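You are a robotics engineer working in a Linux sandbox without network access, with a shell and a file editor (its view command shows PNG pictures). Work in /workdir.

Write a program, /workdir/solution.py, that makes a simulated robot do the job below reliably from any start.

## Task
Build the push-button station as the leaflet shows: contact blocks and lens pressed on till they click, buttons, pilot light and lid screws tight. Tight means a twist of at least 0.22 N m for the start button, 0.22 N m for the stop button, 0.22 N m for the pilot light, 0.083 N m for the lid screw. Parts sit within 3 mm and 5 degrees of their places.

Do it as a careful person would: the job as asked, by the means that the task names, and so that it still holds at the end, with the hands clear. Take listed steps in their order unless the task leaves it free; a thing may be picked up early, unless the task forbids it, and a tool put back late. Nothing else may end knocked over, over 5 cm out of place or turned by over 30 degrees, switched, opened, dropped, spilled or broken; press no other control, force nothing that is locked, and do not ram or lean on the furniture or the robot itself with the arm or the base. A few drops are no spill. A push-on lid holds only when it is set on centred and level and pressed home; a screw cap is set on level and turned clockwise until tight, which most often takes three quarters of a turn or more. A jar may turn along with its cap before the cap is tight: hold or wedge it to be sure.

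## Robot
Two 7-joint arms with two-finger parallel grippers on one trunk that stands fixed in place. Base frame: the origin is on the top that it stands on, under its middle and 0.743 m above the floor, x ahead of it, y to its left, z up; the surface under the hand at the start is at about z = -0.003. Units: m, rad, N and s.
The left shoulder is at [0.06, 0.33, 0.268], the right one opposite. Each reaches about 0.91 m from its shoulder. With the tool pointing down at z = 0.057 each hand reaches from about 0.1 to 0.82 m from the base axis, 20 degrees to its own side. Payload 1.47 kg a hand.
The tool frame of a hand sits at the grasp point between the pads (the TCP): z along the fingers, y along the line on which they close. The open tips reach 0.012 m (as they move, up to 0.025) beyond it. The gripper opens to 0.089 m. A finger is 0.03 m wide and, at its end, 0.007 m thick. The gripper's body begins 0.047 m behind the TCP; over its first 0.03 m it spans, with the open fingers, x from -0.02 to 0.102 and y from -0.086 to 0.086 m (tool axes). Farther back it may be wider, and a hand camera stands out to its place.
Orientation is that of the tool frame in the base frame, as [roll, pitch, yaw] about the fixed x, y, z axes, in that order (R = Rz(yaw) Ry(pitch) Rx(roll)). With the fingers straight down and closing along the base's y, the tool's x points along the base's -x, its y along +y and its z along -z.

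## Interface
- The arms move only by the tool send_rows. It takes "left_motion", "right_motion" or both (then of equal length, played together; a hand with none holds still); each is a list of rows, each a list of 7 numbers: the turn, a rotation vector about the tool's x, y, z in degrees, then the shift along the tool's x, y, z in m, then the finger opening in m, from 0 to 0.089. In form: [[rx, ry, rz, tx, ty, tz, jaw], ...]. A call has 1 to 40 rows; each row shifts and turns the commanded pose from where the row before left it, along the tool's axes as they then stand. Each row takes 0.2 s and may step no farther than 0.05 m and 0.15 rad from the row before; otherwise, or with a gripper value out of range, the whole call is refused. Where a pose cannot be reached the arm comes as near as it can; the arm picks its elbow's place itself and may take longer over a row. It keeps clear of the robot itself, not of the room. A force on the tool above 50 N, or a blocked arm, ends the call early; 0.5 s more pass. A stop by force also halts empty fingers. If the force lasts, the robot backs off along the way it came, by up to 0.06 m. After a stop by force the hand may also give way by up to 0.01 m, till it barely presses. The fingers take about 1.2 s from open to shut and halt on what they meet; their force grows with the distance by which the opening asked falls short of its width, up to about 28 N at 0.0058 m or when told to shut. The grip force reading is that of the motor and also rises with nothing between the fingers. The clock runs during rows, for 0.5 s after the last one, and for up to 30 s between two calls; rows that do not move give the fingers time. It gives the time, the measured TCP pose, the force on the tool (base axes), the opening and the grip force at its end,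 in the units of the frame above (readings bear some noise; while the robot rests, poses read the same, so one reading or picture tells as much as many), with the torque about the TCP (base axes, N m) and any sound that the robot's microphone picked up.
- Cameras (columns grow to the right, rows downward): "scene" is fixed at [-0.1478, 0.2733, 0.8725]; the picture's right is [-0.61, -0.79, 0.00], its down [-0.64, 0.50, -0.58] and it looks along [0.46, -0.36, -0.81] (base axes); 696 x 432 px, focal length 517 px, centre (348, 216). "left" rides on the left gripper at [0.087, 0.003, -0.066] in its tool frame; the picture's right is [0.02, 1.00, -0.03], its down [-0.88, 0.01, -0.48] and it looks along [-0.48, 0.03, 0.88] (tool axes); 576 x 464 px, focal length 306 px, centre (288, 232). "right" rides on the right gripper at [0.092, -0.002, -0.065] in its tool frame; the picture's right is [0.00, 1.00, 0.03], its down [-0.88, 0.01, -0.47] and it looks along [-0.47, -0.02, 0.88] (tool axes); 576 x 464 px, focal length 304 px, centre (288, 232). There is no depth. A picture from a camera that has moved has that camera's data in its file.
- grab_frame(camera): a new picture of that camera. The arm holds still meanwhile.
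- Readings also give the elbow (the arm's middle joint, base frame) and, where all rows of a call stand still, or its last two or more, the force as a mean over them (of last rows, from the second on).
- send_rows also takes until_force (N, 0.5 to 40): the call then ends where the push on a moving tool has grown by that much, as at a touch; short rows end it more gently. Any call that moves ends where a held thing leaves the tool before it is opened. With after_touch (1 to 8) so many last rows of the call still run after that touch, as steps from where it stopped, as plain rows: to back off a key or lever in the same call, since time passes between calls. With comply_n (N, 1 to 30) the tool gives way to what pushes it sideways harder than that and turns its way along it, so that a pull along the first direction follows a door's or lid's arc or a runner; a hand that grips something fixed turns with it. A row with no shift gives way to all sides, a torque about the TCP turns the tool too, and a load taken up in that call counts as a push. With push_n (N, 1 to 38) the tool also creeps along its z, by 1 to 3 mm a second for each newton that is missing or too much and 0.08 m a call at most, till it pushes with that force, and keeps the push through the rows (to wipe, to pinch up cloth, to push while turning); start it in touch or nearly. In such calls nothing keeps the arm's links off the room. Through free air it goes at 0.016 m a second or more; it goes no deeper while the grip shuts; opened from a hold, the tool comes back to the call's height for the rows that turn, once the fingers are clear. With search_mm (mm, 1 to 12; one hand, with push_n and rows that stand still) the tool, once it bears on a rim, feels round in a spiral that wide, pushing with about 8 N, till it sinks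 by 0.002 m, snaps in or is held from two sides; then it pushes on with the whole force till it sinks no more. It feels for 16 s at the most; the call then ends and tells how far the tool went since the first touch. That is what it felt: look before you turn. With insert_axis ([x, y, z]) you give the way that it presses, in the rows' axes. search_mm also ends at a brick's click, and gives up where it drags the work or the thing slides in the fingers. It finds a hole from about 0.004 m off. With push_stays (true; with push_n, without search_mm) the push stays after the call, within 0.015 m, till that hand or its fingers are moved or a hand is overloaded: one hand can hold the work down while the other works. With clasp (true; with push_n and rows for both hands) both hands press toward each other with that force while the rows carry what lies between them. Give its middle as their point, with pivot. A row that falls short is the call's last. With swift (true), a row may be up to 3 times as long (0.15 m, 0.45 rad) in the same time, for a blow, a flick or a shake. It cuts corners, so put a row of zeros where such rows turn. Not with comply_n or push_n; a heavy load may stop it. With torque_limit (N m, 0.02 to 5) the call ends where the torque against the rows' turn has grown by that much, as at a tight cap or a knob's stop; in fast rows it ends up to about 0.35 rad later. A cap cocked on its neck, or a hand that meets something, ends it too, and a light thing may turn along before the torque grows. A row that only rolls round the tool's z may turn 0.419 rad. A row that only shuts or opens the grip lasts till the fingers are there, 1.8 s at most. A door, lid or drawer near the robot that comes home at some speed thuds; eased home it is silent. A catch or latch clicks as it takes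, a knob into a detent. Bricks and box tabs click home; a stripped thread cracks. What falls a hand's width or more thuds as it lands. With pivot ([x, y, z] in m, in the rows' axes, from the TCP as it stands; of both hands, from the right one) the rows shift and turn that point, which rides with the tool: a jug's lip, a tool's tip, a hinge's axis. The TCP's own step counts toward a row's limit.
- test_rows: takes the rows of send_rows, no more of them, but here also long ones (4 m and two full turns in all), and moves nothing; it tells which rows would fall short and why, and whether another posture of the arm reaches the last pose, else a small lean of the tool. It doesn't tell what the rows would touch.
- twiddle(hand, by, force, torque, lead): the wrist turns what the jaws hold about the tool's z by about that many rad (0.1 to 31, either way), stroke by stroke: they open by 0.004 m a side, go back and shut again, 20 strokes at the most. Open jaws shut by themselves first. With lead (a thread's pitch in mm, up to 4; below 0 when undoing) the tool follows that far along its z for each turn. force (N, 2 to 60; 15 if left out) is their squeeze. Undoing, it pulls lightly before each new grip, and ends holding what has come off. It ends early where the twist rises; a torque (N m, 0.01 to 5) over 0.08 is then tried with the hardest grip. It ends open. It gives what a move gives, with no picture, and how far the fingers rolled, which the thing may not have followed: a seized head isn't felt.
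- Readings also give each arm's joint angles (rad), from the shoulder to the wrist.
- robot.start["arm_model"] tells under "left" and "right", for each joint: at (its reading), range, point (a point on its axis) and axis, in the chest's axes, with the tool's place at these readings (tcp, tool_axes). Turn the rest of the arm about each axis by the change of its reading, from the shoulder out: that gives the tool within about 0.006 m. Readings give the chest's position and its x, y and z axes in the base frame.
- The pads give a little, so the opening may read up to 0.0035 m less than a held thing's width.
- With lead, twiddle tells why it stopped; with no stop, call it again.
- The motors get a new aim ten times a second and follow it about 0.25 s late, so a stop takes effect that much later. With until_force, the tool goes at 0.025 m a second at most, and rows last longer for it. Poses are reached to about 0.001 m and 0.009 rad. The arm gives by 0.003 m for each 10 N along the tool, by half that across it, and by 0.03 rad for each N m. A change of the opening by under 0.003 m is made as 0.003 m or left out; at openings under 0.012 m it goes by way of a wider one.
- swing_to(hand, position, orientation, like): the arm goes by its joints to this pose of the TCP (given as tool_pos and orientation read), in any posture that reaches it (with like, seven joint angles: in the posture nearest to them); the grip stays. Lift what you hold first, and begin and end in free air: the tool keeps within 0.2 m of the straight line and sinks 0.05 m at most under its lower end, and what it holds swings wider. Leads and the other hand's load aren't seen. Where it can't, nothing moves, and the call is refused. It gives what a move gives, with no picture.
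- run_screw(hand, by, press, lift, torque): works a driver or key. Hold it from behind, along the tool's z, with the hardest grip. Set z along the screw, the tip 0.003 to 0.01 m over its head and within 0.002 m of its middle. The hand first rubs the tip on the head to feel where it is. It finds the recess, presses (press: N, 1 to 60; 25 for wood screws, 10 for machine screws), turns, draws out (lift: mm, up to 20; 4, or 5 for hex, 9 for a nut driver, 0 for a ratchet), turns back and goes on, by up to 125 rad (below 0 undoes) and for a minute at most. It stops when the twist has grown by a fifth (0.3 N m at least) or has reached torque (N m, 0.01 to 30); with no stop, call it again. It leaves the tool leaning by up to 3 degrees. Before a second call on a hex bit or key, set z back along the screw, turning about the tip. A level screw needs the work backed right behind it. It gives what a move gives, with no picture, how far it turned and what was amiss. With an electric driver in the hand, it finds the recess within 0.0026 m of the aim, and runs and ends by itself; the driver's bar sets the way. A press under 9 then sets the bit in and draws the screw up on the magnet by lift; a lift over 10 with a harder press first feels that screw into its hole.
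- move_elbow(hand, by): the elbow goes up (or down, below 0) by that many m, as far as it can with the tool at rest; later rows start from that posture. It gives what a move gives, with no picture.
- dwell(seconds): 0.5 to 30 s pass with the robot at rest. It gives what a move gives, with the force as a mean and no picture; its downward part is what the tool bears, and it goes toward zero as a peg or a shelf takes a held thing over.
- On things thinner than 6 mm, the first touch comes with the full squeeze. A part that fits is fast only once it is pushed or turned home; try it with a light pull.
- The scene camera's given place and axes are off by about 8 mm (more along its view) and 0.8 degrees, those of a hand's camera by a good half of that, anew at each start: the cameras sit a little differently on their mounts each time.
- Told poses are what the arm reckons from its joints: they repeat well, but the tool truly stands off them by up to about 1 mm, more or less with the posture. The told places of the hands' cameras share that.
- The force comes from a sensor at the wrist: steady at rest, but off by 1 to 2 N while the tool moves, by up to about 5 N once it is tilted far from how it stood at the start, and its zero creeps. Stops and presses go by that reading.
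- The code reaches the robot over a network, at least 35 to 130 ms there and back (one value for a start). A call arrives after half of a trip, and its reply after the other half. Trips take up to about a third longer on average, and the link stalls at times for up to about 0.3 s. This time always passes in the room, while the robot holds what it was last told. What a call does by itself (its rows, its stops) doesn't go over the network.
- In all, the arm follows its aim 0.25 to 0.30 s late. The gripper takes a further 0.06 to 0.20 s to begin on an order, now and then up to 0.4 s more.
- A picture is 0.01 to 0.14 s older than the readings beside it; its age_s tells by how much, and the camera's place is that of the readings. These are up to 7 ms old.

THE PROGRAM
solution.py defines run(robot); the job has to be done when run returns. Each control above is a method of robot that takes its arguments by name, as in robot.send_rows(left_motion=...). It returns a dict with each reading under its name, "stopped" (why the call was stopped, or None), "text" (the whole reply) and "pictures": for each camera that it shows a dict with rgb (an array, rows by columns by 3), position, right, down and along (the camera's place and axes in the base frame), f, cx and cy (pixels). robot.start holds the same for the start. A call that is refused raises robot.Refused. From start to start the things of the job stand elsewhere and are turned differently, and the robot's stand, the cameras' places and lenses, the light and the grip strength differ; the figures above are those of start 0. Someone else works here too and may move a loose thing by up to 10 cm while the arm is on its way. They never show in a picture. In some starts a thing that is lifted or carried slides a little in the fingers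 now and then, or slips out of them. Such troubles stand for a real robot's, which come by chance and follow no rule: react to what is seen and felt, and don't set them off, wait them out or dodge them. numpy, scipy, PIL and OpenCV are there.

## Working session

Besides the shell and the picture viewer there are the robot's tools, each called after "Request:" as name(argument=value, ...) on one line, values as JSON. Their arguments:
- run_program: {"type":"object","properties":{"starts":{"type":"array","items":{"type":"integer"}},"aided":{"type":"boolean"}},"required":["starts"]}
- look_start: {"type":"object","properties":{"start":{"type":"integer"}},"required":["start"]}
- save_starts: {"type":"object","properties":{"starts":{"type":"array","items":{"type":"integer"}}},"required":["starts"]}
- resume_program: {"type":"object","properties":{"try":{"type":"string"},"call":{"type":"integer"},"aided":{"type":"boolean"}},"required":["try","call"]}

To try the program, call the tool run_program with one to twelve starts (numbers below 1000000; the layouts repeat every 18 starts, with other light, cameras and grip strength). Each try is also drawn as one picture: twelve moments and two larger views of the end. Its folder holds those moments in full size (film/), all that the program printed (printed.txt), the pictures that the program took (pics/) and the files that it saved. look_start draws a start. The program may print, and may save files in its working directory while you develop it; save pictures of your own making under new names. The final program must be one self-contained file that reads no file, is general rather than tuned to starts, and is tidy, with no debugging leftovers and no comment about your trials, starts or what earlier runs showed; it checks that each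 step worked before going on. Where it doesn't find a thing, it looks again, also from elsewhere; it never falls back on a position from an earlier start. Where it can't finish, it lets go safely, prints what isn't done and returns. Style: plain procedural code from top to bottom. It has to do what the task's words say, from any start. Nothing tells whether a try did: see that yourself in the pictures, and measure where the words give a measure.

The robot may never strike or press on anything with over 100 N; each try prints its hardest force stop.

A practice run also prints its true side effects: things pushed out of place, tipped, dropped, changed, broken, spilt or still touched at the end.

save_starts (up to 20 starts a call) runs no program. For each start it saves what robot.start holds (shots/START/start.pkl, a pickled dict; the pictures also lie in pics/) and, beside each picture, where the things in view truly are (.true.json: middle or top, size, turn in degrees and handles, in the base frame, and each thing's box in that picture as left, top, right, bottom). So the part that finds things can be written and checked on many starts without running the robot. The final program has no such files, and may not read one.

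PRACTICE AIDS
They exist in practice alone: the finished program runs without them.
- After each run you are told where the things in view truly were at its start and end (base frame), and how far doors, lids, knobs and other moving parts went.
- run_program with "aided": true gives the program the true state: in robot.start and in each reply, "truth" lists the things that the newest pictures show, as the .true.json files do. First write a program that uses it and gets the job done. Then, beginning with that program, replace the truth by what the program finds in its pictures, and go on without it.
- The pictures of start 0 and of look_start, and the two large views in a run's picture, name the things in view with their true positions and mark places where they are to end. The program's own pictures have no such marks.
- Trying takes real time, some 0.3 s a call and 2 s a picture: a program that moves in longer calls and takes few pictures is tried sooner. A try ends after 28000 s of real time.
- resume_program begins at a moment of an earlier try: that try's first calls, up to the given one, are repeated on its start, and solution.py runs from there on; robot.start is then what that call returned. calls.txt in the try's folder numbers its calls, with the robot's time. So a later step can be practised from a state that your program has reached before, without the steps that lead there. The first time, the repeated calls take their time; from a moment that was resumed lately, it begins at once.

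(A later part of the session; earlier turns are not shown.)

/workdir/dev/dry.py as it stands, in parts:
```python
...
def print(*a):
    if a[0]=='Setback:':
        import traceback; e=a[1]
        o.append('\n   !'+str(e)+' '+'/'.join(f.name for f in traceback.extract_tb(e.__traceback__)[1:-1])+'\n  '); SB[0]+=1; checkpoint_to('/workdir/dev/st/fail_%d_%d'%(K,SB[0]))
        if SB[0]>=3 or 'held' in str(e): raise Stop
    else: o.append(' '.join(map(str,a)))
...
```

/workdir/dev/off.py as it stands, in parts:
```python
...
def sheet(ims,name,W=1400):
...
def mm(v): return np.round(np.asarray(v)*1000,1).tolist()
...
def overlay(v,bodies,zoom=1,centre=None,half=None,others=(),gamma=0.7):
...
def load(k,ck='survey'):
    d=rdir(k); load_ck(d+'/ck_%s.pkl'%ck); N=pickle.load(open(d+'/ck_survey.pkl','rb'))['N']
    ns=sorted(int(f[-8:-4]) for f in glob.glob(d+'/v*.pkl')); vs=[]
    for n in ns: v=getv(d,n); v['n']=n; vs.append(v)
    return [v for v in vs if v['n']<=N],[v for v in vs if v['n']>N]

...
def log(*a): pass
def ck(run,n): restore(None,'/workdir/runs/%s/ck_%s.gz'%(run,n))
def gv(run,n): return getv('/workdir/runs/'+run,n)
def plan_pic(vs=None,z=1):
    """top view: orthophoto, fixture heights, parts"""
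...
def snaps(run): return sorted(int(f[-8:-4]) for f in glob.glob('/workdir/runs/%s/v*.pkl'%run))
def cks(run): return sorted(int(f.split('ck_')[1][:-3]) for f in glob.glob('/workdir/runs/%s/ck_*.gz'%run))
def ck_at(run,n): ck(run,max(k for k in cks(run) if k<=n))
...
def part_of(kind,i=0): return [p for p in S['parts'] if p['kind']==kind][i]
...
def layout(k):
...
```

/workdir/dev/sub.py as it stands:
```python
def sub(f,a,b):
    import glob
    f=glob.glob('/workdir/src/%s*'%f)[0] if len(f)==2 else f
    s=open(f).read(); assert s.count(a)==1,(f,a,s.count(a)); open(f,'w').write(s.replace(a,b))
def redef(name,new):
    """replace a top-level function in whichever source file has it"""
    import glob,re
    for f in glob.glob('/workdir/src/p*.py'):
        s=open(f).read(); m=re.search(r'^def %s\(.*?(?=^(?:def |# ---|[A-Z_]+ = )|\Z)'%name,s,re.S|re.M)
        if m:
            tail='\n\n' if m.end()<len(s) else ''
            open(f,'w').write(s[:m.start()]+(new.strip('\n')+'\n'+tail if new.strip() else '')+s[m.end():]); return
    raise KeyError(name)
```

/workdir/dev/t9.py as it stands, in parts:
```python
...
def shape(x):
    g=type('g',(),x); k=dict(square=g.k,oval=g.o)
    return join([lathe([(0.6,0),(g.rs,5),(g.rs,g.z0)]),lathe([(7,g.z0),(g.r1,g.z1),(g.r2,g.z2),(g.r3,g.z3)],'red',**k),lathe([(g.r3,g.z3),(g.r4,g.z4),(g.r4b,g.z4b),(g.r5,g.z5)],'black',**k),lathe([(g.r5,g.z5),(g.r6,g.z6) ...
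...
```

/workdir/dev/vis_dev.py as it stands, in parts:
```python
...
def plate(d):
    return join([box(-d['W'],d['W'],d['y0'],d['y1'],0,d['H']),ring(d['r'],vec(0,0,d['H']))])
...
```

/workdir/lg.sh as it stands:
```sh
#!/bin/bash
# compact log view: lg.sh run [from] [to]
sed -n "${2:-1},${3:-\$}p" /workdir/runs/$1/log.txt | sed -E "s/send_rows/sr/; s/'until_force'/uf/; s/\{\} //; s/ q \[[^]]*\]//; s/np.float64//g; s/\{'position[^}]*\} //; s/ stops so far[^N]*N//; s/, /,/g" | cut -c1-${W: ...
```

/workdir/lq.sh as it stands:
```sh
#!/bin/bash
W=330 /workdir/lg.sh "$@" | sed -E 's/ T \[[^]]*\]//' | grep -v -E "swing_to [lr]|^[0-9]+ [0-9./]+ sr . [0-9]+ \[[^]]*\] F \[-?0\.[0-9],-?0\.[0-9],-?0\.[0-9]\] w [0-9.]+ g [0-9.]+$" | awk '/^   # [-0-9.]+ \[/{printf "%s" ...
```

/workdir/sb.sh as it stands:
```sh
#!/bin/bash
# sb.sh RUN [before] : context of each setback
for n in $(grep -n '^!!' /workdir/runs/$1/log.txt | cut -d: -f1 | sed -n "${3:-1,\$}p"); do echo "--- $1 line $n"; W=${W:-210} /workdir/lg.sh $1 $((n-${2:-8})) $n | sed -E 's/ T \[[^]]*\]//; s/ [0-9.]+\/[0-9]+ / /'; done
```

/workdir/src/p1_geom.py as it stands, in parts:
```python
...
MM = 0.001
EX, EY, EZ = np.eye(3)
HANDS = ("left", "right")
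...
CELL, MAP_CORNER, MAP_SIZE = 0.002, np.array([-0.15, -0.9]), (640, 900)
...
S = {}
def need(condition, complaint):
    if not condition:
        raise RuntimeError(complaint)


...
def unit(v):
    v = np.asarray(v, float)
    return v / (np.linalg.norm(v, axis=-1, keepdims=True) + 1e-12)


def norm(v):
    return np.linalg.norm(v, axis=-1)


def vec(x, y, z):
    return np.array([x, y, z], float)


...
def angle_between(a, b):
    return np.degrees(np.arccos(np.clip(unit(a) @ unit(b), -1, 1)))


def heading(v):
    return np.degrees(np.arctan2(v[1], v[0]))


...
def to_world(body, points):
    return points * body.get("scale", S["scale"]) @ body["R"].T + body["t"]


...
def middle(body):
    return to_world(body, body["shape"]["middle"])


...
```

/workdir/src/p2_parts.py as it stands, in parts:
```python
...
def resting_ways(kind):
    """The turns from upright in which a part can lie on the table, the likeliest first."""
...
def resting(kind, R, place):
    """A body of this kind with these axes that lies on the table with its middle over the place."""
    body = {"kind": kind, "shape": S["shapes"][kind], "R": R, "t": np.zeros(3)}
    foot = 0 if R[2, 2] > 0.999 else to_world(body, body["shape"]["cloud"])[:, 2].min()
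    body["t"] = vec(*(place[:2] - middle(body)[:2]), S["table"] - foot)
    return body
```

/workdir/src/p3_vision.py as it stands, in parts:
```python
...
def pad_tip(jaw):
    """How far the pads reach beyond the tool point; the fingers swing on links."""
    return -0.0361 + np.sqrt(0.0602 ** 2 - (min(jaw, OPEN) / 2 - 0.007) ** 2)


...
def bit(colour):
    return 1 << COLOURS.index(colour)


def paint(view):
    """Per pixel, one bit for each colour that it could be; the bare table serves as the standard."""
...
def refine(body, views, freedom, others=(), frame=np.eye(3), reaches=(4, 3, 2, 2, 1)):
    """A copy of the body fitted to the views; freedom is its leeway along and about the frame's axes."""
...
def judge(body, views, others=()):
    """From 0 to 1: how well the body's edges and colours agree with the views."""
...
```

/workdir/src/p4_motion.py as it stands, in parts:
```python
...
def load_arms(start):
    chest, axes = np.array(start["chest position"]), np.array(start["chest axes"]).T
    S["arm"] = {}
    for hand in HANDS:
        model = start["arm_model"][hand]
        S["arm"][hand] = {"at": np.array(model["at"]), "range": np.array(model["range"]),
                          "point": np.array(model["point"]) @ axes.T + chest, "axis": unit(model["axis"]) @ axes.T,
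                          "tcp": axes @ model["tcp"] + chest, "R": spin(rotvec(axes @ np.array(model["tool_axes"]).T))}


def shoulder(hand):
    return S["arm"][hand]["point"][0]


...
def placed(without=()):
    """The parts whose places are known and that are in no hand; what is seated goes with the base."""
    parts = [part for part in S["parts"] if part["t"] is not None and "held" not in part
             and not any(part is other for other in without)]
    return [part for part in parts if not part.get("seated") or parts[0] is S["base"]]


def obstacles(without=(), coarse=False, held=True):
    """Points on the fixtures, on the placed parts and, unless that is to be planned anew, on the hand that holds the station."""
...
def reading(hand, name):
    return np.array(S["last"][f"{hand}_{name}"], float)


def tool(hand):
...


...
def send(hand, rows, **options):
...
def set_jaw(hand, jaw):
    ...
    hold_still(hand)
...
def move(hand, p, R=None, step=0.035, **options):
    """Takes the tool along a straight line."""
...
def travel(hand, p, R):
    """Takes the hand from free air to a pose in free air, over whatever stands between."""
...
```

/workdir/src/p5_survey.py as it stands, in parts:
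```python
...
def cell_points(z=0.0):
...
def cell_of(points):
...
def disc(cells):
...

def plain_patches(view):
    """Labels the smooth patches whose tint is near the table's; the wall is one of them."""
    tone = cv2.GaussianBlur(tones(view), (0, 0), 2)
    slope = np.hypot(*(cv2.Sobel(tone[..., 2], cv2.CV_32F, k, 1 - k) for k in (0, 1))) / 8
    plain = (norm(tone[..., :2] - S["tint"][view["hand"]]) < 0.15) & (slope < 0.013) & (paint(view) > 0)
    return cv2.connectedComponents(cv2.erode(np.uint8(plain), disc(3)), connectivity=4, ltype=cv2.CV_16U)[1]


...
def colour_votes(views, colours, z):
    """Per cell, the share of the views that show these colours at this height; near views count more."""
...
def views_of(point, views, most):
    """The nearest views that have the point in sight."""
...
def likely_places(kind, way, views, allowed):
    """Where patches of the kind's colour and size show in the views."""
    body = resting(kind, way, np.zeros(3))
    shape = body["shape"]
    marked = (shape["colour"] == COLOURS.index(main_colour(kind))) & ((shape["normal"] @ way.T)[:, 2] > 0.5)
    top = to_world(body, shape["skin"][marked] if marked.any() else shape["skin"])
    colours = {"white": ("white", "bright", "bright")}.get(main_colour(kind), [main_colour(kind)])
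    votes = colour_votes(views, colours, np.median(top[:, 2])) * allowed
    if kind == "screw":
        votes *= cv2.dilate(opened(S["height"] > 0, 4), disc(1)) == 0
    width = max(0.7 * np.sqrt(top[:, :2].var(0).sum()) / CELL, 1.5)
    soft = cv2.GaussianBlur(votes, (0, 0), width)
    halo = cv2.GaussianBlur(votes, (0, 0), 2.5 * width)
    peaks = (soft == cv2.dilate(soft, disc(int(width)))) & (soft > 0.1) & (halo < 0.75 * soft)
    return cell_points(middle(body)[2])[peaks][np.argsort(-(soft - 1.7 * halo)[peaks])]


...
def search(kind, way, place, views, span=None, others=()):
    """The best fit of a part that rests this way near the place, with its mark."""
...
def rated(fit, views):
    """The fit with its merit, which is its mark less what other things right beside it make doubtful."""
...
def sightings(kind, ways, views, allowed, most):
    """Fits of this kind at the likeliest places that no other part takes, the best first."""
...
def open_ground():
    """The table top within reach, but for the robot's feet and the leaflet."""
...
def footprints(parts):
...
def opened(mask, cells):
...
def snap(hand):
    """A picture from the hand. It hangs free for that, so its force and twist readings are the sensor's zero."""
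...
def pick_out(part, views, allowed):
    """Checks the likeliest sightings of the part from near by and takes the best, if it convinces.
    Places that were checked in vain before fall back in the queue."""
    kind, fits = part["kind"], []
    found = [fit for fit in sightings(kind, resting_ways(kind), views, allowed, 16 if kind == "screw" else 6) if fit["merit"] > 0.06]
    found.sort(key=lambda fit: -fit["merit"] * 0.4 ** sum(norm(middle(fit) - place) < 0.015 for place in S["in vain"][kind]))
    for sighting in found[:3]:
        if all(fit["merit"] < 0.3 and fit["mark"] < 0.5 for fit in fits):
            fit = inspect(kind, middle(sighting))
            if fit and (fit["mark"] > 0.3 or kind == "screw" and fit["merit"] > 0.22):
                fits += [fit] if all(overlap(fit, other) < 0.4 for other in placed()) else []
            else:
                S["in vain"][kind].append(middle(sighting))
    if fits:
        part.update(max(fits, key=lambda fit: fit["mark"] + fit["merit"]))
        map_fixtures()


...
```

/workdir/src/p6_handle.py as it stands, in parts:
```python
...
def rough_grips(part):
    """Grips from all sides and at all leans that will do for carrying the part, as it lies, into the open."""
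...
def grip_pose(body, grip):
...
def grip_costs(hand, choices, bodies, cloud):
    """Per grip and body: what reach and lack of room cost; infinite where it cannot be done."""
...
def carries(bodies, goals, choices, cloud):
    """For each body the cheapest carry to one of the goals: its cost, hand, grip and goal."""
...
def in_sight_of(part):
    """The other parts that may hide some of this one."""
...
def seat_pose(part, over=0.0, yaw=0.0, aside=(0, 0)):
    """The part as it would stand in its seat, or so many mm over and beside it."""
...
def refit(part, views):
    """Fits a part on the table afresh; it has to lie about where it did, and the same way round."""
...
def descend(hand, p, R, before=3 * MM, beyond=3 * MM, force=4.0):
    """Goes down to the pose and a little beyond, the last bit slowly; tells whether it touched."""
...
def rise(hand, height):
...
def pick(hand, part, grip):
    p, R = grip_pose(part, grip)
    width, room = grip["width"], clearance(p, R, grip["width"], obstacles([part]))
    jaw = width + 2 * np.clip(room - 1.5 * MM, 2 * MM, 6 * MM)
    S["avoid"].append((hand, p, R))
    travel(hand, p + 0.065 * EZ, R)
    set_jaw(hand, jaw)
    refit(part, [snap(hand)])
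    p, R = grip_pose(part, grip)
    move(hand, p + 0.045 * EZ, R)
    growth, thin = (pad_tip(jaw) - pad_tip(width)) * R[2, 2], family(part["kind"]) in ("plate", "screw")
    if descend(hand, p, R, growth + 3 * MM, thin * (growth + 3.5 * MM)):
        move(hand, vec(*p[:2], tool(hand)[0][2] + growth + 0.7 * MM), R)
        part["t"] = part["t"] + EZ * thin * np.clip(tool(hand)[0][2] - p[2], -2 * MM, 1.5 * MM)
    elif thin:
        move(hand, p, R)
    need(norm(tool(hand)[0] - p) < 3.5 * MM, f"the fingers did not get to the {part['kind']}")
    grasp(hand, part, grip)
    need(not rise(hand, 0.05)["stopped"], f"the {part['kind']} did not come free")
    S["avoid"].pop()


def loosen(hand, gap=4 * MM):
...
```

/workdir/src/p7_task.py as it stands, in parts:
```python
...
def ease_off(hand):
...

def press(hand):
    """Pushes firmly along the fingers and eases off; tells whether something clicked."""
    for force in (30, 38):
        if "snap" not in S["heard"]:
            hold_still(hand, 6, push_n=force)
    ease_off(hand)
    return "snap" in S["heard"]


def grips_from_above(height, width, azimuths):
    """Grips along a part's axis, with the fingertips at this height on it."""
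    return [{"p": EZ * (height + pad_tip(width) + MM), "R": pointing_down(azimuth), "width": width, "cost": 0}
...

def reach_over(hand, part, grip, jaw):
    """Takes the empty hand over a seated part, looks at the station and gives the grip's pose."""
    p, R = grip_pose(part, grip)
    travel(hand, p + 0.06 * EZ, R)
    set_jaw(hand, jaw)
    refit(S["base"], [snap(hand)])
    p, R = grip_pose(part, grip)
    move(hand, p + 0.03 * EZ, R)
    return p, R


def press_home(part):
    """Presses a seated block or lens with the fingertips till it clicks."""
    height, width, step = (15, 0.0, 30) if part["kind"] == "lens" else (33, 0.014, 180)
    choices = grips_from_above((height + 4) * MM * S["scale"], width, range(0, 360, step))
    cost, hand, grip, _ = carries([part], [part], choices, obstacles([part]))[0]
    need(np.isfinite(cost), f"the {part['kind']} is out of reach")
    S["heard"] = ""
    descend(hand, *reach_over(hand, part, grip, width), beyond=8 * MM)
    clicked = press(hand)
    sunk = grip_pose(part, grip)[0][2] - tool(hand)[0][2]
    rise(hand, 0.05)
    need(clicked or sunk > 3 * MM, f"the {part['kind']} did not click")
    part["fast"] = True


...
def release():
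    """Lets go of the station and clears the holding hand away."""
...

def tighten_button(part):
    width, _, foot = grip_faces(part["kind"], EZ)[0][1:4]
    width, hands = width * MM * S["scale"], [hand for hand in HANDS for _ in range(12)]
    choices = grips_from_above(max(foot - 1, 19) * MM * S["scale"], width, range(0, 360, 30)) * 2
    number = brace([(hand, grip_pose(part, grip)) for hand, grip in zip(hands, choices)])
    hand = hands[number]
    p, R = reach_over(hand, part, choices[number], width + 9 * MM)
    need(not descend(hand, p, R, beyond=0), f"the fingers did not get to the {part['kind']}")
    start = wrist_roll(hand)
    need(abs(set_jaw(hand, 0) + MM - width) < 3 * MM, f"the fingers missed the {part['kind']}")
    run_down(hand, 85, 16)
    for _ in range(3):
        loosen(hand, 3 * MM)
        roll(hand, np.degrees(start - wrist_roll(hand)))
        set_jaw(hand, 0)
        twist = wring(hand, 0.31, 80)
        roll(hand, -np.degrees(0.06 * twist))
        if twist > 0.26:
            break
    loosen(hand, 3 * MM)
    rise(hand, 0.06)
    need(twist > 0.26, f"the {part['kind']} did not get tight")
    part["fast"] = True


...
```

```bash
cd /workdir && export OMP_NUM_THREADS=1 OPENBLAS_NUM_THREADS=1; cat > dev/w1.py <<'E'
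exec(open('/workdir/dev/off.py').read())
run='046_start38'; print([c for c in cks(run) if 480<c<900]); print([n for n in snaps(run) if 520<n<800])
ims=[]
for n,c,x in ((560,579,0),(564,579,0),(672,672,0)):
    n=min(snaps(run),key=lambda k:abs(k-n)); ck_at(run,c); v=gv(run,n); b=S['base']
    ims.append(overlay(v,[],3,to_world(b,vec(x,0,58)*MM),75))
sheet(ims,'a')
E
python3 dev/w1.py; grep -n -E "==|sits" runs/046_start38/log.txt | sed -n 18,34p
```

```text
[501, 538, 560, 579, 623, 644, 672, 704, 754, 802, 820, 881]
[523, 532, 538, 541, 549, 556, 558, 560, 564, 573, 579, 584, 595, 600, 608, 617, 623, 629, 638, 644, 647, 654, 672, 678, 686, 704, 708, 714, 757]
677:== install white grommet cpu 165
728:   # sits white grommet True 1 0.5
731:== place_station  cpu 185
733:== install lid cpu 185
763:   # sits lid True 3 0.7
766:== install green plate cpu 186
793:   # sits green plate True 1 0.48
796:== install red plate cpu 187
853:   # sits red plate True 1 0.5
856:== install white plate cpu 190
885:   # sits white plate True 1 0.49
888:== install start button cpu 192
924:   # sits start button True 1 0.64
927:== install pilot button cpu 194
967:   # sits pilot button True 1 0.61
970:== tighten_button start button cpu 198
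1026:== tighten_button pilot button cpu 199
```

View /workdir/v/a.png

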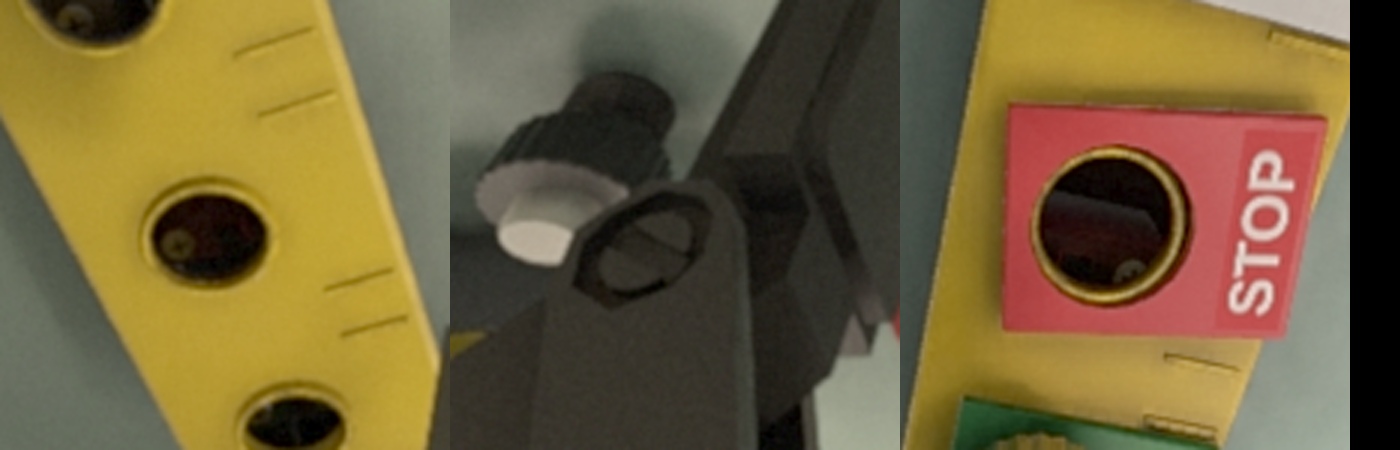

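```bash
cd /workdir && export OMP_NUM_THREADS=1 OPENBLAS_NUM_THREADS=1; cat > dev/w2.py <<'E'
exec(open('/workdir/dev/off.py').read())
import re
def plate_skew(plate, views):
    others = in_sight_of(plate)
    fits = [refine(seat_pose(plate, 0, yaw), views, (MM, MM, MM, 0.02, 0.02, 0.1), others, reaches=(4, 3, 2, 2, 1)) for yaw in range(-18, 19, 6)]
    fit=max(fits, key=lambda fit: judge(fit, views, others))
    return heading(fit["R"][:, 0] @ S["base"]["R"]), judge(fit,views,others)
for run in sorted(os.path.basename(d) for d in glob.glob('runs/046*')):
    L=open('runs/%s/log.txt'%run).read().split('\n'); out=[]
    for i,l in enumerate(L):
        if l.startswith('== tighten_button'):
            c=int(L[i-1].split()[1]); kind=l.split()[2]; j=i+1
            while j<len(L) and '# brace' not in L[j] and not L[j].startswith('=='): j+=1
            if j>=len(L) or '# brace' not in L[j]: continue
            while ' snap ' not in L[j]: j+=1
            n=int(L[j].split()[0]); ck(run,c); v=gv(run,n)
            step=S['level'][v['hand']]-S['table']; S['table']+=step; S['base']['t']=S['base']['t']+EZ*step
            try: refit(S['base'],[v])
            except RuntimeError as e: print(e); continue
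            pk={'start':'green','pilot':'white','stop':'red'}[kind]
            T=pickle.load(open('runs/%s/t%04d.pkl'%(run,n),'rb')); y=[t['yaw'] for t in T if pk+' legend' in t['name']]; b=[t['yaw'] for t in T if 'box lid' in t['name']]
            s,m=plate_skew(part_of(pk+' plate'),[v]); out.append((n,pk[0],round(s,1),round(m,2),(y[0]-b[0]+180)%360-180 if y and b else None))
    print(run,*out)
E
python3 dev/w2.py 2>&1 | sed 's/np.float64//g'
```

```text
046_start34 (712, 'g', (0.2), (0.64), 0.0) (777, 'w', (-0.3), (0.49), 0.0) (951, 'r', (-0.4), (0.53), -1.0)
046_start35 (714, 'g', (1.2), (0.62), 1.0) (775, 'w', (5.4), (0.7), 5.0) (925, 'r', (-0.6), (0.65), -1.0)
046_start36 (587, 'g', (0.5), (0.44), 0.0) (651, 'w', (0.4), (0.63), 0.0) (766, 'r', (0.5), (0.38), -1.0)
046_start37 (677, 'g', (1.1), (0.58), 1.0) (734, 'w', (0.2), (0.55), 1.0) (858, 'r', (0.6), (0.52), 1.0)
046_start38 (714, 'g', (-0.1), (0.59), 0.0) (757, 'w', (0.5), (0.48), 0.0) (890, 'r', (10.2), (0.66), 10.0)
046_start40 (865, 'w', (-0.2), (0.69), 0.0)
046_start44 (688, 'g', (-2.6), (0.71), -3.0) (758, 'w', (0.3), (0.56), 0.0) (896, 'r', (0.3), (0.61), 0.0)
046_start45 (653, 'g', (0.3), (0.66), 0.0) (716, 'w', (0.4), (0.45), 1.0) (826, 'r', (0.5), (0.37), 1.0)
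046_start47 (682, 'g', (-0.4), (0.53), 0.0) (740, 'w', (-0.1), (0.54), 0.0) (854, 'r', (1.6), (0.6), 0.0)
046_start48 (725, 'g', (0.2), (0.54), 0.0) (790, 'w', (0.3), (0.67), 0.0) (901, 'r', (0.3), (0.44), 0.0)
```

```bash
cd /workdir && cp -r src old/src_c13a
export OMP_NUM_THREADS=1 OPENBLAS_NUM_THREADS=1; python3 - <<'E'
exec(open('dev/sub.py').read())
redef('press','''
def press(hand):
    """Pushes along the fingers, harder and harder, and eases off; tells whether something clicked.
    The arm bends aside under load, so the hard pushes sway against that."""
    for force in (16, 29, 34, 38):
        if "snap" not in S["heard"]:
            aside = unit((reading(hand, "force") - S["unloaded"][hand]) * [1, 1, 0]) @ tool(hand)[1] * 0.5 * MM
            send(hand, [[0, 0, 0, *(k * aside), S["jaw"][hand]] for k in ([1] * 8 + [-1] * 8 if force > 30 else [0] * 5)], push_n=force)
    ease_off(hand)
    return "snap" in S["heard"]
''')
redef('reach_over','''
def reach_over(hand, part, grip, jaw):
    """Takes the empty hand over its grip on a seated part and fits the station afresh; gives the picture."""
    p, R = grip_pose(part, grip)
    travel(hand, p + 0.06 * EZ, R)
    set_jaw(hand, jaw)
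    view = snap(hand)
    refit(S["base"], [view])
    p, R = grip_pose(part, grip)
    move(hand, p + 0.04 * EZ, R, until_force=7)
    return view
''')
sub('p7','''    descend(hand, *reach_over(hand, part, grip, width), beyond=8 * MM)
''','''    reach_over(hand, part, grip, width)
    descend(hand, *grip_pose(part, grip), beyond=8 * MM)
''')
sub('p7','''def tighten_button(part):
''','''def plate_skew(plate, view):
    """By how many degrees a seated plate is turned about its collar."""
    others = in_sight_of(plate)
    fits = [refine(seat_pose(plate, 0, yaw), [view], (MM, MM, MM, 0.02, 0.02, 0.1), others, reaches=(4, 3, 2, 2, 1))
            for yaw in range(-18, 19, 6)]
    return heading(max(fits, key=lambda fit: judge(fit, [view], others))["R"][:, 0] @ S["base"]["R"])


def square_plate(plate, skew):
    """Nudges a plate that has ridden up on a rib back between the ribs, by its front end."""
    release()
    width = 37 * MM * S["scale"]
    choices = [{**grip, "p": grip["p"] - 0.034 * EY} for grip in grips_from_above(2 * MM, width, (90, 270))]
    cost, hand, grip, _ = carries([plate], [plate], choices, obstacles([S["base"]]))[0]
    need(np.isfinite(cost), f"the {plate['kind']} is out of reach")
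    reach_over(hand, plate, grip, width + 0.012)
    descend(hand, *grip_pose(seat_pose(plate, 0, 0, (0.1 * skew, 0)), grip), beyond=0, force=2.5)
    set_jaw(hand, width)
    move(hand, *grip_pose(plate, grip))
    loosen(hand, 2 * MM)
    rise(hand, 0.06)


def tighten_button(part):
    """Turns a button tight while the other hand holds the station; its plate has to lie square first."""
''')
sub('p7','''    p, R = reach_over(hand, part, choices[number], width + 9 * MM)
    need(not descend(hand, p, R, beyond=0), f"the fingers did not get to the {part['kind']}")
''','''    plate = next(plate for plate in S["steps"][3] if plate["seat"][0] == part["seat"][0])
    skew = plate_skew(plate, reach_over(hand, part, choices[number], width + 9 * MM))
    if abs(skew) > 3.8 and part.get("setbacks", 0) < 6:
        square_plate(plate, skew)
        raise RuntimeError(f"the {plate['kind']} lay askew")
    need(not descend(hand, *grip_pose(part, choices[number]), beyond=0), f"the fingers did not get to the {part['kind']}")
''')
sub('p6','''    move(hand, p + 0.045 * EZ, R)
''','''    move(hand, p + 0.045 * EZ, R, until_force=7)
''')
E
cat > dev/w3.py <<'E'
exec(open('/workdir/dev/off.py').read())
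# rank of true screws among survey candidates
for run in sys.argv[1:]:
    c=cks(run)[0]; ck(run,c); L=open('runs/%s/log.txt'%run).read().split('\n')
    first=min([i for i,l in enumerate(L) if '# inspect' in l]+[i for i,l in enumerate(L) if 'CHECKPOINT' in l][:1]); ns=[int(l.split()[0]) for l in L[:first] if ' snap ' in l]
    if '# inspect' in L[first]: ns=ns[:-3]
    vs=[gv(run,n) for n in ns]; T=[]
    for n in snaps(run):
        if n<=c+300:
            for t in pickle.load(open('runs/%s/t%04d.pkl'%(run,n),'rb')):
                if 'lid screw' in t['name'] and all(norm(np.array(t['centre'])-x)>0.01 for x in T): T.append(np.array(t['centre']))
    for i in (0,1): part_of('screw',i)['t']=None
    pl=likely_places('screw',resting_ways('screw')[0],vs,open_ground()&(cv2.dilate(footprints(placed()), disc(2)) == 0))
    f=sightings('screw',resting_ways('screw'),vs,open_ground(),16)
    print(run,[mm(x[:2]) for x in T],'place ranks',[[k for k,p in enumerate(pl) if norm((p-x)[:2])<0.012][:1] for x in T],len(pl))
    print('   ',*['%s(%d,%d)%.2f/%.2f'%('*' if any(norm((middle(b)-x)[:2])<0.01 for x in T) else '',*mm(middle(b)[:2]),b['mark'],b['merit']) for k,b in enumerate(f) if k<5 or any(norm((middle(b)-x)[:2])<0.01 for x in T)])
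E
python3 dev/w3.py 046_start45 046_start48 044_start27 045_start30
```

```text
046_start45 [] place ranks [] 203
    (382,-263)0.40/0.39 (139,-273)0.32/0.18 (79,-392)0.43/0.15 (545,-410)0.38/0.15 (286,-331)0.28/0.14
046_start48 [] place ranks [] 226
    (188,-345)0.45/0.45 (433,-512)0.42/0.41 (128,-448)0.33/0.23 (139,271)0.41/0.23 (118,-440)0.36/0.23
044_start27 [] place ranks [] 194
    (381,-262)0.54/0.54 (128,-402)0.57/0.37 (448,-438)0.35/0.18 (447,-492)0.34/0.16 (138,-273)0.32/0.15
045_start30 [] place ranks [] 231
    (187,-345)0.52/0.51 (-35,-516)0.42/0.41 (433,-510)0.35/0.35 (-20,266)0.45/0.26 (127,-460)0.34/0.26
```

```bash
cd /workdir && export OMP_NUM_THREADS=1 OPENBLAS_NUM_THREADS=1; sed -i 's/^    for i in (0,1): part_of/    T=[vec(.382,-.263,0),vec(.128,-.402,0)]\n&/' dev/w3.py; cat >> dev/w3.py <<'E'
    x=T[1]+EZ*S['table']; near=views_of(x,vs,3)
    pa=[np.dstack([np.uint8(paint(v)&bit(c)>0)*255 for c in ('metal','table','bright')]) for v in near]
    sheet([overlay(v,[],4,x,40) for v in near]+[plan_pic(vs,3)[int((440-cell_of(x)[1])*3)-160:int((440-cell_of(x)[1])*3)+160,int((690-cell_of(x)[0])*3)-160:int((690-cell_of(x)[0])*3)+160]]+[overlay({**v,'rgb':p},[],4,x,40) for v,p in zip(near,pa)],'a')
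    print(rated(search('screw',resting_ways('screw')[0],x,near),near)['merit'], open_ground()[cell_of(x)], (cv2.dilate(opened(S["height"] > 0, 4), disc(1)) == 0)[cell_of(x)])
E
python3 dev/w3.py 046_start45
```

```text
046_start45 [[382.0, -263.0], [128.0, -402.0]] place ranks [[0], [49]] 203
    *(382,-263)0.40/0.39 (139,-273)0.32/0.18 (79,-392)0.43/0.15 (545,-410)0.38/0.15 (286,-331)0.28/0.14
0.2608925662983043 True True
```

View /workdir/v/a.png

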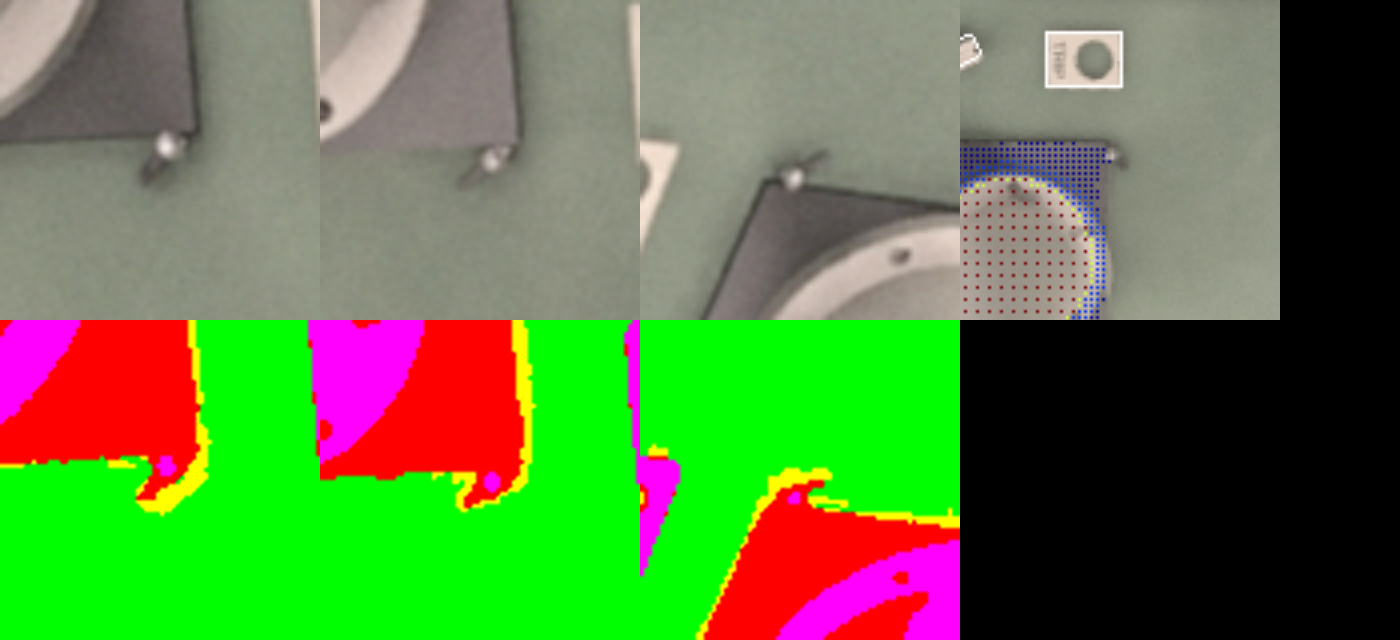

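```bash
cd /workdir && export OMP_NUM_THREADS=1 OPENBLAS_NUM_THREADS=1; cat > dev/w4.py <<'E'
exec(open('/workdir/dev/off.py').read())
TS={}
for k in range(18):
    layout(k); TS[k]=[middle(p) for p in S['parts'] if p['kind']=='screw' and p['t'] is not None]
def survey_views(run):
    L=open('runs/%s/log.txt'%run).read().split('\n')
    first=min([i for i,l in enumerate(L) if '# inspect' in l]+[i for i,l in enumerate(L) if 'CHECKPOINT' in l][:1]); ns=[int(l.split()[0]) for l in L[:first] if ' snap ' in l]
    return [gv(run,n) for n in (ns[:-3] if '# inspect' in L[first] else ns)]
if __name__=='__main__':
  if sys.argv[1]=='0': print({k:[[int(x) for x in mm(p[:2])] for p in v] for k,v in TS.items()})
  for run in sorted(os.path.basename(d) for d in glob.glob('runs/04[013456]*'))[int(sys.argv[1])::2]:
    if not cks(run): continue
    ck(run,cks(run)[0]); vs=survey_views(run)
    for i in (0,1): part_of('screw',i)['t']=None
    z=S['table']+0.005; d={c:np.float16(colour_votes(vs,[c],z)) for c in ('metal','table','bright')}
    d.update(height=np.float16(S['height']),allowed=open_ground()&(cv2.dilate(footprints(placed()), disc(2)) == 0),true=TS[int(run.split('start')[1])%18])
    np.savez_compressed('/tmp/sv_%s.npz'%run,**d)
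E
(python3 dev/w4.py 0 & python3 dev/w4.py 1; wait); ls /tmp/sv_* | wc -l
cat > dev/w5.py <<'E'
exec(open('/workdir/dev/off.py').read())
P=cell_points(); feet=np.zeros(P.shape[:2],bool)
for y in (-.33,.33): feet|=(np.abs(P[...,:2]-[0.06,y])<[0.082,0.067]).all(-1)
def rank(votes,true,k=1.7):
    w=2.1; soft=cv2.GaussianBlur(votes,(0,0),w); halo=cv2.GaussianBlur(votes,(0,0),2.5*w)
    peaks=(soft==cv2.dilate(soft,disc(2)))&(soft>0.1)&(halo<0.75*soft); pl=P[peaks][np.argsort(-(soft-k*halo)[peaks])]
    return [([k for k,p in enumerate(pl) if norm((p-x)[:2])<0.01]+[999])[0] for x in true]
res={}
for f in sorted(glob.glob('/tmp/sv_*')):
    d=np.load(f); m,t,b=(np.float32(d[c]) for c in ('metal','table','bright')); al=d['allowed']; big=cv2.dilate(opened(d['height']>0,4),disc(1))>0; big0=opened(d['height']>0,4)>0
    hat=lambda v,r=4: v-cv2.morphologyEx(v,cv2.MORPH_OPEN,disc(r))
    V={'old':m*al*~big,'mt':m*(1-t)*al*~big,'mt0':m*(1-t)*al*~big0*~feet,'half0':m*(1-.6*t)*al*~big0*~feet,'hat':m*hat(1-t)*al*~feet,'hatb':(m+b)*hat(1-t)*al*~feet,'hat5':m*hat(1-t,5)*al*~feet}
    for k,v in V.items(): res.setdefault(k,[]).extend((r,f[8:-4].replace('_start',':')) for r in rank(v,d['true']))
for k,r in res.items(): print(k,len(r),np.mean([x[0]<3 for x in r]).round(2),[x for x in sorted(r) if x[0]>7])
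E
python3 dev/w5.py
```

```text
{0: [[479, -71], [463, -304]], 1: [[363, -101], [347, -143]], 2: [[380, -455], [384, -103]], 3: [[368, -274], [533, -296]], 4: [[528, -249], [272, -254]], 5: [[484, -249], [342, -420]], 6: [[339, -334], [270, -352]], 7: [[360, -193], [351, -48]], 8: [[143, -576], [411, -320]], 9: [[382, -263], [129, -403]], 10: [[465, -248], [513, -333]], 11: [[702, -321], [632, -110]], 12: [[188, -347], [435, -512]], 13: [[644, -229], [318, -330]], 14: [[312, -275], [188, -211]], 15: [[158, -70], [463, -81]], 16: [[436, -72], [381, -206]], 17: [[546, -167], [343, -313]]}
40
old 80 0.99 [(9, '046:45')]
mt 80 0.66 [(8, '045:32'), (8, '046:34'), (11, '045:26')]
mt0 80 0.89 [(8, '045:31')]
half0 80 0.98 []
hat 80 0.99 []
hatb 80 0.95 []
hat5 80 0.99 []
```

```bash
cd /workdir && export OMP_NUM_THREADS=1 OPENBLAS_NUM_THREADS=1; python3 - <<'E'
s=open('dev/w5.py').read()
i=s.index("    V={"); j=s.index("\n",i)
s=s[:i]+"    V={'old':m*al*~big,'hat':m*hat(1-t)*al*~feet,'hatm':hat(m)*al*~feet,'hatm5':hat(m,5)*al*~feet,'hatm6':hat(m,6)*al*~feet,'hatmt':hat(m*(1-.5*t),5)*al*~feet,'m5big0':hat(m,5)*al*~feet*~big0,'big0':m*al*~feet*~big0}"+s[j:]
s=s.replace('w=2.1','w=W').replace('x[0]>7','x[0]>2').replace('res={}','''res={}; layout(0); b=resting('screw',resting_ways('screw')[0],np.zeros(3)); sh=b['shape']; top=to_world(b,sh['skin'][(sh['normal']@b['R'].T)[:,2]>0.5]); W=max(0.7*np.sqrt(top[:,:2].var(0).sum())/CELL,1.5); print(W,np.median(top[:,2])-S['table'])''').replace('disc(2)))','disc(int(w))))')
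open('dev/w5.py','w').write(s)
E
python3 dev/w5.py | cut -c1-300
```

```text
1.855051821544602 0.005633571960499283
old 80 0.75 [(3, '040:0'), (3, '040:14'), (3, '040:8'), (3, '041:14'), (3, '041:8'), (3, '043:0'), (3, '043:8'), (3, '045:28'), (3, '046:36'), (3, '046:37'), (3, '046:44'), (4, '040:14'), (4, '041:14'), (4, '046:37'), (5, '045:32'), (7, '045:31'), (7, '046:47'), (8, '044:20'), (18, '044:27'), (67, '
hat 80 0.99 [(4, '045:31')]
hatm 80 0.82 [(3, '040:14'), (3, '041:11'), (3, '043:11'), (3, '044:20'), (3, '045:32'), (3, '046:37'), (3, '046:38'), (4, '045:23'), (4, '046:35'), (4, '046:47'), (5, '044:20'), (6, '041:14'), (11, '041:14'), (20, '045:31')]
hatm5 80 0.85 [(3, '040:14'), (3, '041:14'), (3, '045:32'), (3, '046:35'), (3, '046:37'), (3, '046:45'), (3, '046:47'), (4, '040:14'), (4, '045:31'), (4, '046:45'), (6, '041:14'), (6, '044:20')]
hatm6 80 0.89 [(3, '040:14'), (3, '044:20'), (3, '045:31'), (3, '045:32'), (3, '046:37'), (4, '040:14'), (4, '041:14'), (4, '046:47'), (6, '041:14')]
hatmt 80 0.95 [(3, '041:14'), (3, '044:20'), (4, '046:35'), (6, '045:31')]
m5big0 80 0.89 [(3, '040:14'), (3, '041:14'), (3, '044:20'), (3, '045:31'), (3, '046:37'), (3, '046:45'), (4, '041:14'), (4, '046:45'), (5, '046:47')]
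big0 80 0.88 [(3, '040:14'), (3, '041:14'), (3, '045:28'), (3, '045:31'), (3, '045:32'), (3, '046:37'), (4, '041:14'), (4, '044:20'), (4, '046:37'), (6, '046:47')]
```

```bash
cd /workdir && export OMP_NUM_THREADS=1 OPENBLAS_NUM_THREADS=1; python3 - <<'E'
exec(open('dev/sub.py').read())
sub('p5','''    votes = colour_votes(views, colours, np.median(top[:, 2])) * allowed
    if kind == "screw":
        votes *= cv2.dilate(opened(S["height"] > 0, 4), disc(1)) == 0
''','''    votes = colour_votes(views, colours, np.median(top[:, 2]))
    if kind == "screw":
        votes *= 1 - 0.5 * colour_votes(views, ["table"], np.median(top[:, 2]))
        votes = (votes - cv2.morphologyEx(votes, cv2.MORPH_OPEN, disc(5))) * ~foot_plates()
    votes *= allowed
''')
sub('p5','''def plain_patches(view):''','''def foot_plates():
    """The cells that the plates under the robot's shoulders cover."""
    return np.any([(np.abs(cell_points() - shoulder(hand))[..., :2] < (0.082, 0.067)).all(-1) for hand in HANDS], 0)


def plain_patches(view):''')
sub('p5','''    for hand in HANDS:
        out = (points - shoulder(hand))[..., :2]
        height[np.abs(out).max(-1) < 0.08] = 0.003 * (height > 0)[np.abs(out).max(-1) < 0.08]
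''','''    for hand in HANDS:
        out = (points - shoulder(hand))[..., :2]
        height[np.abs(out).max(-1) < 0.08] = 0.003 * (height > 0)[np.abs(out).max(-1) < 0.08]
''')
sub('p5','''            if fit and (fit["mark"] > 0.3 or kind == "screw" and fit["merit"] > 0.22):''','''            if fit and (fit["mark"] > 0.45 or fit["merit"] > 0.22 if kind == "screw" else fit["mark"] > 0.3):''')
E
n=$(grep -n '^!!' runs/046_start48/log.txt | sed -n 2p | cut -d: -f1); grep -n -E "take screw|^!!" runs/046_start48/log.txt | head -8 | cut -c1-200; W=200 ./sb.sh 046_start48 10 2; grep -h -A14 "take screw" runs/046_start*/log.txt runs/043*/log.txt | grep -E "take screw| g 2[0-9]" | awk '/take screw/{printf "\n%s %s %s %s %s lean %s %s:",$5,$10,$11,$12,$14,$16,$17; c=0; next}{for(i=1;i<NF;i++) if($i=="w" && c<2){printf " %s",$(i+1); c++}}'
```

```text
709:!! Setback: the green plate may have tipped as it was set down
767:!! Setback: the left arm did not get through
1279:   # take screw 5.23 right [188.1, -345.2, -0.7] grip [-26.0, -1.7, 15.6] w 8.8 lean 31 31 to [354.1, -237.5, -2.2]
1290:!! Setback: the screw slipped out of the fingers
1371:   # take screw inf
1372:!! Setback: there is no grip for the screw
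1377:   # take screw 6.5 right [433.0, -512.5, -1.7] grip [-22.5, 0.0, 25.8] w 8.9 lean 12 12 to [369.2, -235.9, -3.1]
1403:   # take screw 4.72 left [362.5, -239.7, -0.8] grip [-19.5, 0.0, 27.2] w 8.9 lean 0 80 to 300
--- 046_start48 line 767
   # sits green plate True 1 0.47
   # TRUE [('button box b',[288.0,40.0,21.0],-100.0,0),('green legend',[294.0,90.0,52.0],-100.0,0)]
CHECKPOINT 546
== install red plate cpu 143
   # plancpu 2.4
   # take red plate 9.48 left [169.9,-290.0,-3.5] grip [0.0,-16.8,29.2] w 34.4 lean 22 22 to [345.1,-238.0,-5.1]
- swing_to REFUSED it found no way there; nothing moved [179.0,-294.1,88.9] [1.26,0.97,0.03,0.97,0.26,1.46,0.8]
547 swing_to l 0 [296.9,-132.6,157.3] F [-0.6,0.7,0.5] w 0.0523 g 0.1
- swing_to REFUSED it found no way there; nothing moved [179.0,-294.1,88.9] [1.26,0.97,0.03,0.97,0.26,1.46,0.8]
548 sr l 8 [189.8,-280.6,94.5] F [-0.4,0.6,0.3] w 0.0523 g 0.1 left hand out of reach,approached as far as the arm can: row 8 (row 8: the arm would meet the other arm; 
!! Setback: the left arm did not get through

right [-20.8, -0.0, 19.2] 9.4 lean 0 0: 0.0092 0.0092
left [-20.8, 0.0, 30.7] 9.4 lean 8 72: 0.0084 0.0084
left [-20.8, -0.0, 19.2] 9.4 lean 0 0: 0.0092 0.0092
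right [-20.8, 0.0, 30.7] 9.4 lean 8 72: 0.0084 0.0084
left [-19.3, -0.0, 27.5] 9.7 lean 0 80: 0.0096 0.0096
left [-21.9, 12.0, 13.1] 18.7 lean 0 0: 0.0196 0.0196
left [-18.1, 0.0, 35.7] 9.7 lean 64 16: 0.0092 0.0092
right [-20.9, -0.0, 30.1] 9.1 lean 8 72: 0.0
right [-21.0, 0.0, 18.6] 9.1 lean 0 0: 0.0087 0.0087
right [-15.8, 0.0, 34.2] 9.1 lean 72 8:
right [-19.4, -0.0, 27.5] 9.1 lean 0 80: 0.0087 0.0087
left [-19.4, 0.0, 27.5] 9.1 lean 0 80: 0.0084
left [-19.2, -0.0, 27.8] 9.9 lean 0 80: 0.0096 0.0096
left [-20.6, -0.0, 20.0] 9.9 lean 0 0: 0.0096 0.0096
right [-19.2, 0.0, 27.8] 9.9 lean 0 80: 0.0096
right [-24.2, 0.0, 23.0] 9.6 lean 22 22: 0.0092 0.0092
right [-18.2, 0.0, 35.7] 9.6 lean 64 16: 0.0092 0.0092
right [-18.2, 0.0, 35.7] 9.6 lean 64 16:
left [-20.7, 0.0, 19.5] 9.6 lean 0 0: 0.0092
right [-18.2, 0.0, 35.7] 9.6 lean 64 16: 0.0092 0.0092
right [-21.9, 0.0, 27.8] 10.1 lean 12 12: 0.0095 0.0095
left [-19.1, 0.0, 28.0] 10.1 lean 0 80: 0.0095
right [-19.1, 0.0, 28.0] 10.1 lean 0 80: 0.0095 0.0095
left [-20.8, -0.0, 19.3] 9.5 lean 0 0: 0.0092 0.0092
left [-18.2, 0.0, 35.6] 9.5 lean 64 16: 0.0092 0.0092
     lean  :
     lean  :
     lean  :
     lean  :
     lean  :
     lean  :
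     lean  :
     lean  :
     lean  :
     lean  :
right [-20.8, -0.0, 30.3] 9.8 lean 8 72: 0.0092 0.0092
right [-25.3, 0.0, 19.3] 9.8 lean 31 31: 0.0092 0.0092
right [-18.1, 0.0, 35.8] 9.8 lean 64 16: 0.0092 0.0092
right [-26.0, -1.7, 15.6] 8.8 lean 31 31: 0.007
     lean  :
right [-22.5, 0.0, 25.8] 8.9 lean 12 12: 0.009 0.009
left [-19.5, 0.0, 27.2] 8.9 lean 0 80: 0.0086
     lean  :
     lean  :
     lean  :
     lean  :
     lean  :
     lean  :
     lean  :
     lean  :
left [-19.4, -0.0, 27.5] 9.1 lean 0 80: 0.0088 0.0088
right [-19.4, 0.0, 27.5] 9.1 lean 0 80: 0.0088 0.0088
right [-24.4, -0.0, 22.4] 9.8 lean 24 24: 0.0095 0.0095
right [-18.1, 0.0, 35.8] 9.8 lean 64 16: 0.0092 0.0092
right [-20.8, 0.0, 30.2] 9.8 lean 8 72: 0.0092 0.0092
left [-18.2, -0.0, 35.6] 9.6 lean 64 16: 0.0087 0.0087
left [-20.9, -0.0, 29.9] 9.6 lean 8 72: 0.0087 0.0087
right [-19.1, -0.0, 28.0] 10.1 lean 0 80: 0.0095 0.0095
right [-19.1, -0.0, 28.0] 10.1 lean 0 80: 0.0095 0.0095
```

```bash
cd /workdir && ./lq.sh 046_start48 1279 1290 | cut -c1-180; export OMP_NUM_THREADS=1 OPENBLAS_NUM_THREADS=1; cat > dev/w6.py <<'E'
exec(open('/workdir/dev/off.py').read())
run='046_start48'; L=open('runs/%s/log.txt'%run).read().split('\n'); c=[int(l.split()[1]) for l in L[:1279] if l.startswith('CHECKP')][-1]; ck(run,c)
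p=min((p for p in S['parts'] if p['kind']=='screw'),key=lambda p:norm(p['t']-vec(.188,-.345,0))); print(mm(middle(p)),p['R'][:,2].round(2),S['scale'])
G=rough_grips(p); cloud=obstacles([p])
for h in HANDS:
    C=grip_costs(h,G,[p],cloud)[:,0]
    for k in np.argsort(C+[g['cost'] for g in G])[:8]:
        g=G[k]; P,R=grip_pose(p,g); pts=(to_world(p,p['shape']['cloud'])-P)@R; head=(to_world(p,15.3*MM*EZ)-P)@R
        if np.isfinite(C[k]): print(h,round(C[k],2),round(g['cost'],2),'w',mm(g['width']),'lean',round(angle_between(R[:,2],-EZ)),'skew',round(np.degrees(np.arcsin(R[:,1]@p['R'][:,2]))),'head x',mm(head[0]),'behind pad tip',mm(pad_tip(g['width'])-head[2]))
E
python3 dev/w6.py
```

```text
   # take screw 5.23 right [188.1,-345.2,-0.7] grip [-26.0,-1.7,15.6] w 8.8 lean 31 31 to [354.1,-237.5,-2.2]
963 snap right 2550
   # refit screw [0.3,-0.7,-0.0] 4.0 0.57
965 1647.2/2552 sr r 5 {uf: 7.0} [186.6,-343.3,28.9] F [0.0,0.6,0.1] w 0.0175 g 0.1
966 1649.3/2554 sr r 7 {uf: 4.0} [187.8,-343.5,24.4] F [-0.2,0.5,0.8] w 0.0175 g 0.1 stopped in row 7 (right hand): TOUCH
968 1651.3/2555 sr r 1 [186.6,-343.2,25.9] F [-1.5,1.3,5.9] w 0.007 g 28.0
969 sr LOST stopped in row 3 (right hand): the held thing left the tool; the commanded pose is now the measured one None [([137.2,763.1,347.9],0.0729),([186.2,-343.0,63.4],0.0)]
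!! Setback: the screw slipped out of the fingers
[188.0, -345.3, -1.6] [-0.72  0.67  0.17] 0.9558454138027225
left 2.04 3.12 w 17.1 lean 22 skew -72 head x 10.1 behind pad tip 0.8
left 1.89 4.28 w 7.2 lean 22 skew -44 head x 13.6 behind pad tip 2.2
left 2.35 4.52 w 7.3 lean 31 skew -44 head x 13.7 behind pad tip 2.2
left 6.25 3.12 w 17.1 lean 22 skew 72 head x -10.1 behind pad tip 0.8
left 7.03 2.95 w 16.5 lean 12 skew -59 head x 5.8 behind pad tip 0.8
left 8.32 2.36 w 8.8 lean 12 skew -29 head x 9.6 behind pad tip 1.6
left 8.51 2.49 w 17.2 lean 12 skew 80 head x -11.8 behind pad tip 2.0
left 8.65 2.49 w 17.2 lean 12 skew -80 head x 11.8 behind pad tip 2.0
right 2.07 3.36 w 8.8 lean 31 skew -29 head x 9.9 behind pad tip -0.1
right 2.97 2.55 w 9.0 lean 31 skew -15 head x -12.4 behind pad tip 1.4
right 2.99 2.67 w 9.0 lean 42 skew -15 head x -12.9 behind pad tip 1.6
right 2.76 3.1 w 8.3 lean 31 skew -29 head x 12.9 behind pad tip 1.7
right 3.19 2.92 w 8.8 lean 22 skew -29 head x 9.7 behind pad tip 0.7
right 3.15 3.15 w 8.3 lean 22 skew -15 head x 6.1 behind pad tip -0.8
right 3.18 3.12 w 17.1 lean 22 skew -72 head x 10.1 behind pad tip 0.8
right 3.9 2.45 w 8.8 lean 42 skew 0 head x -12.7 behind pad tip 1.4
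```

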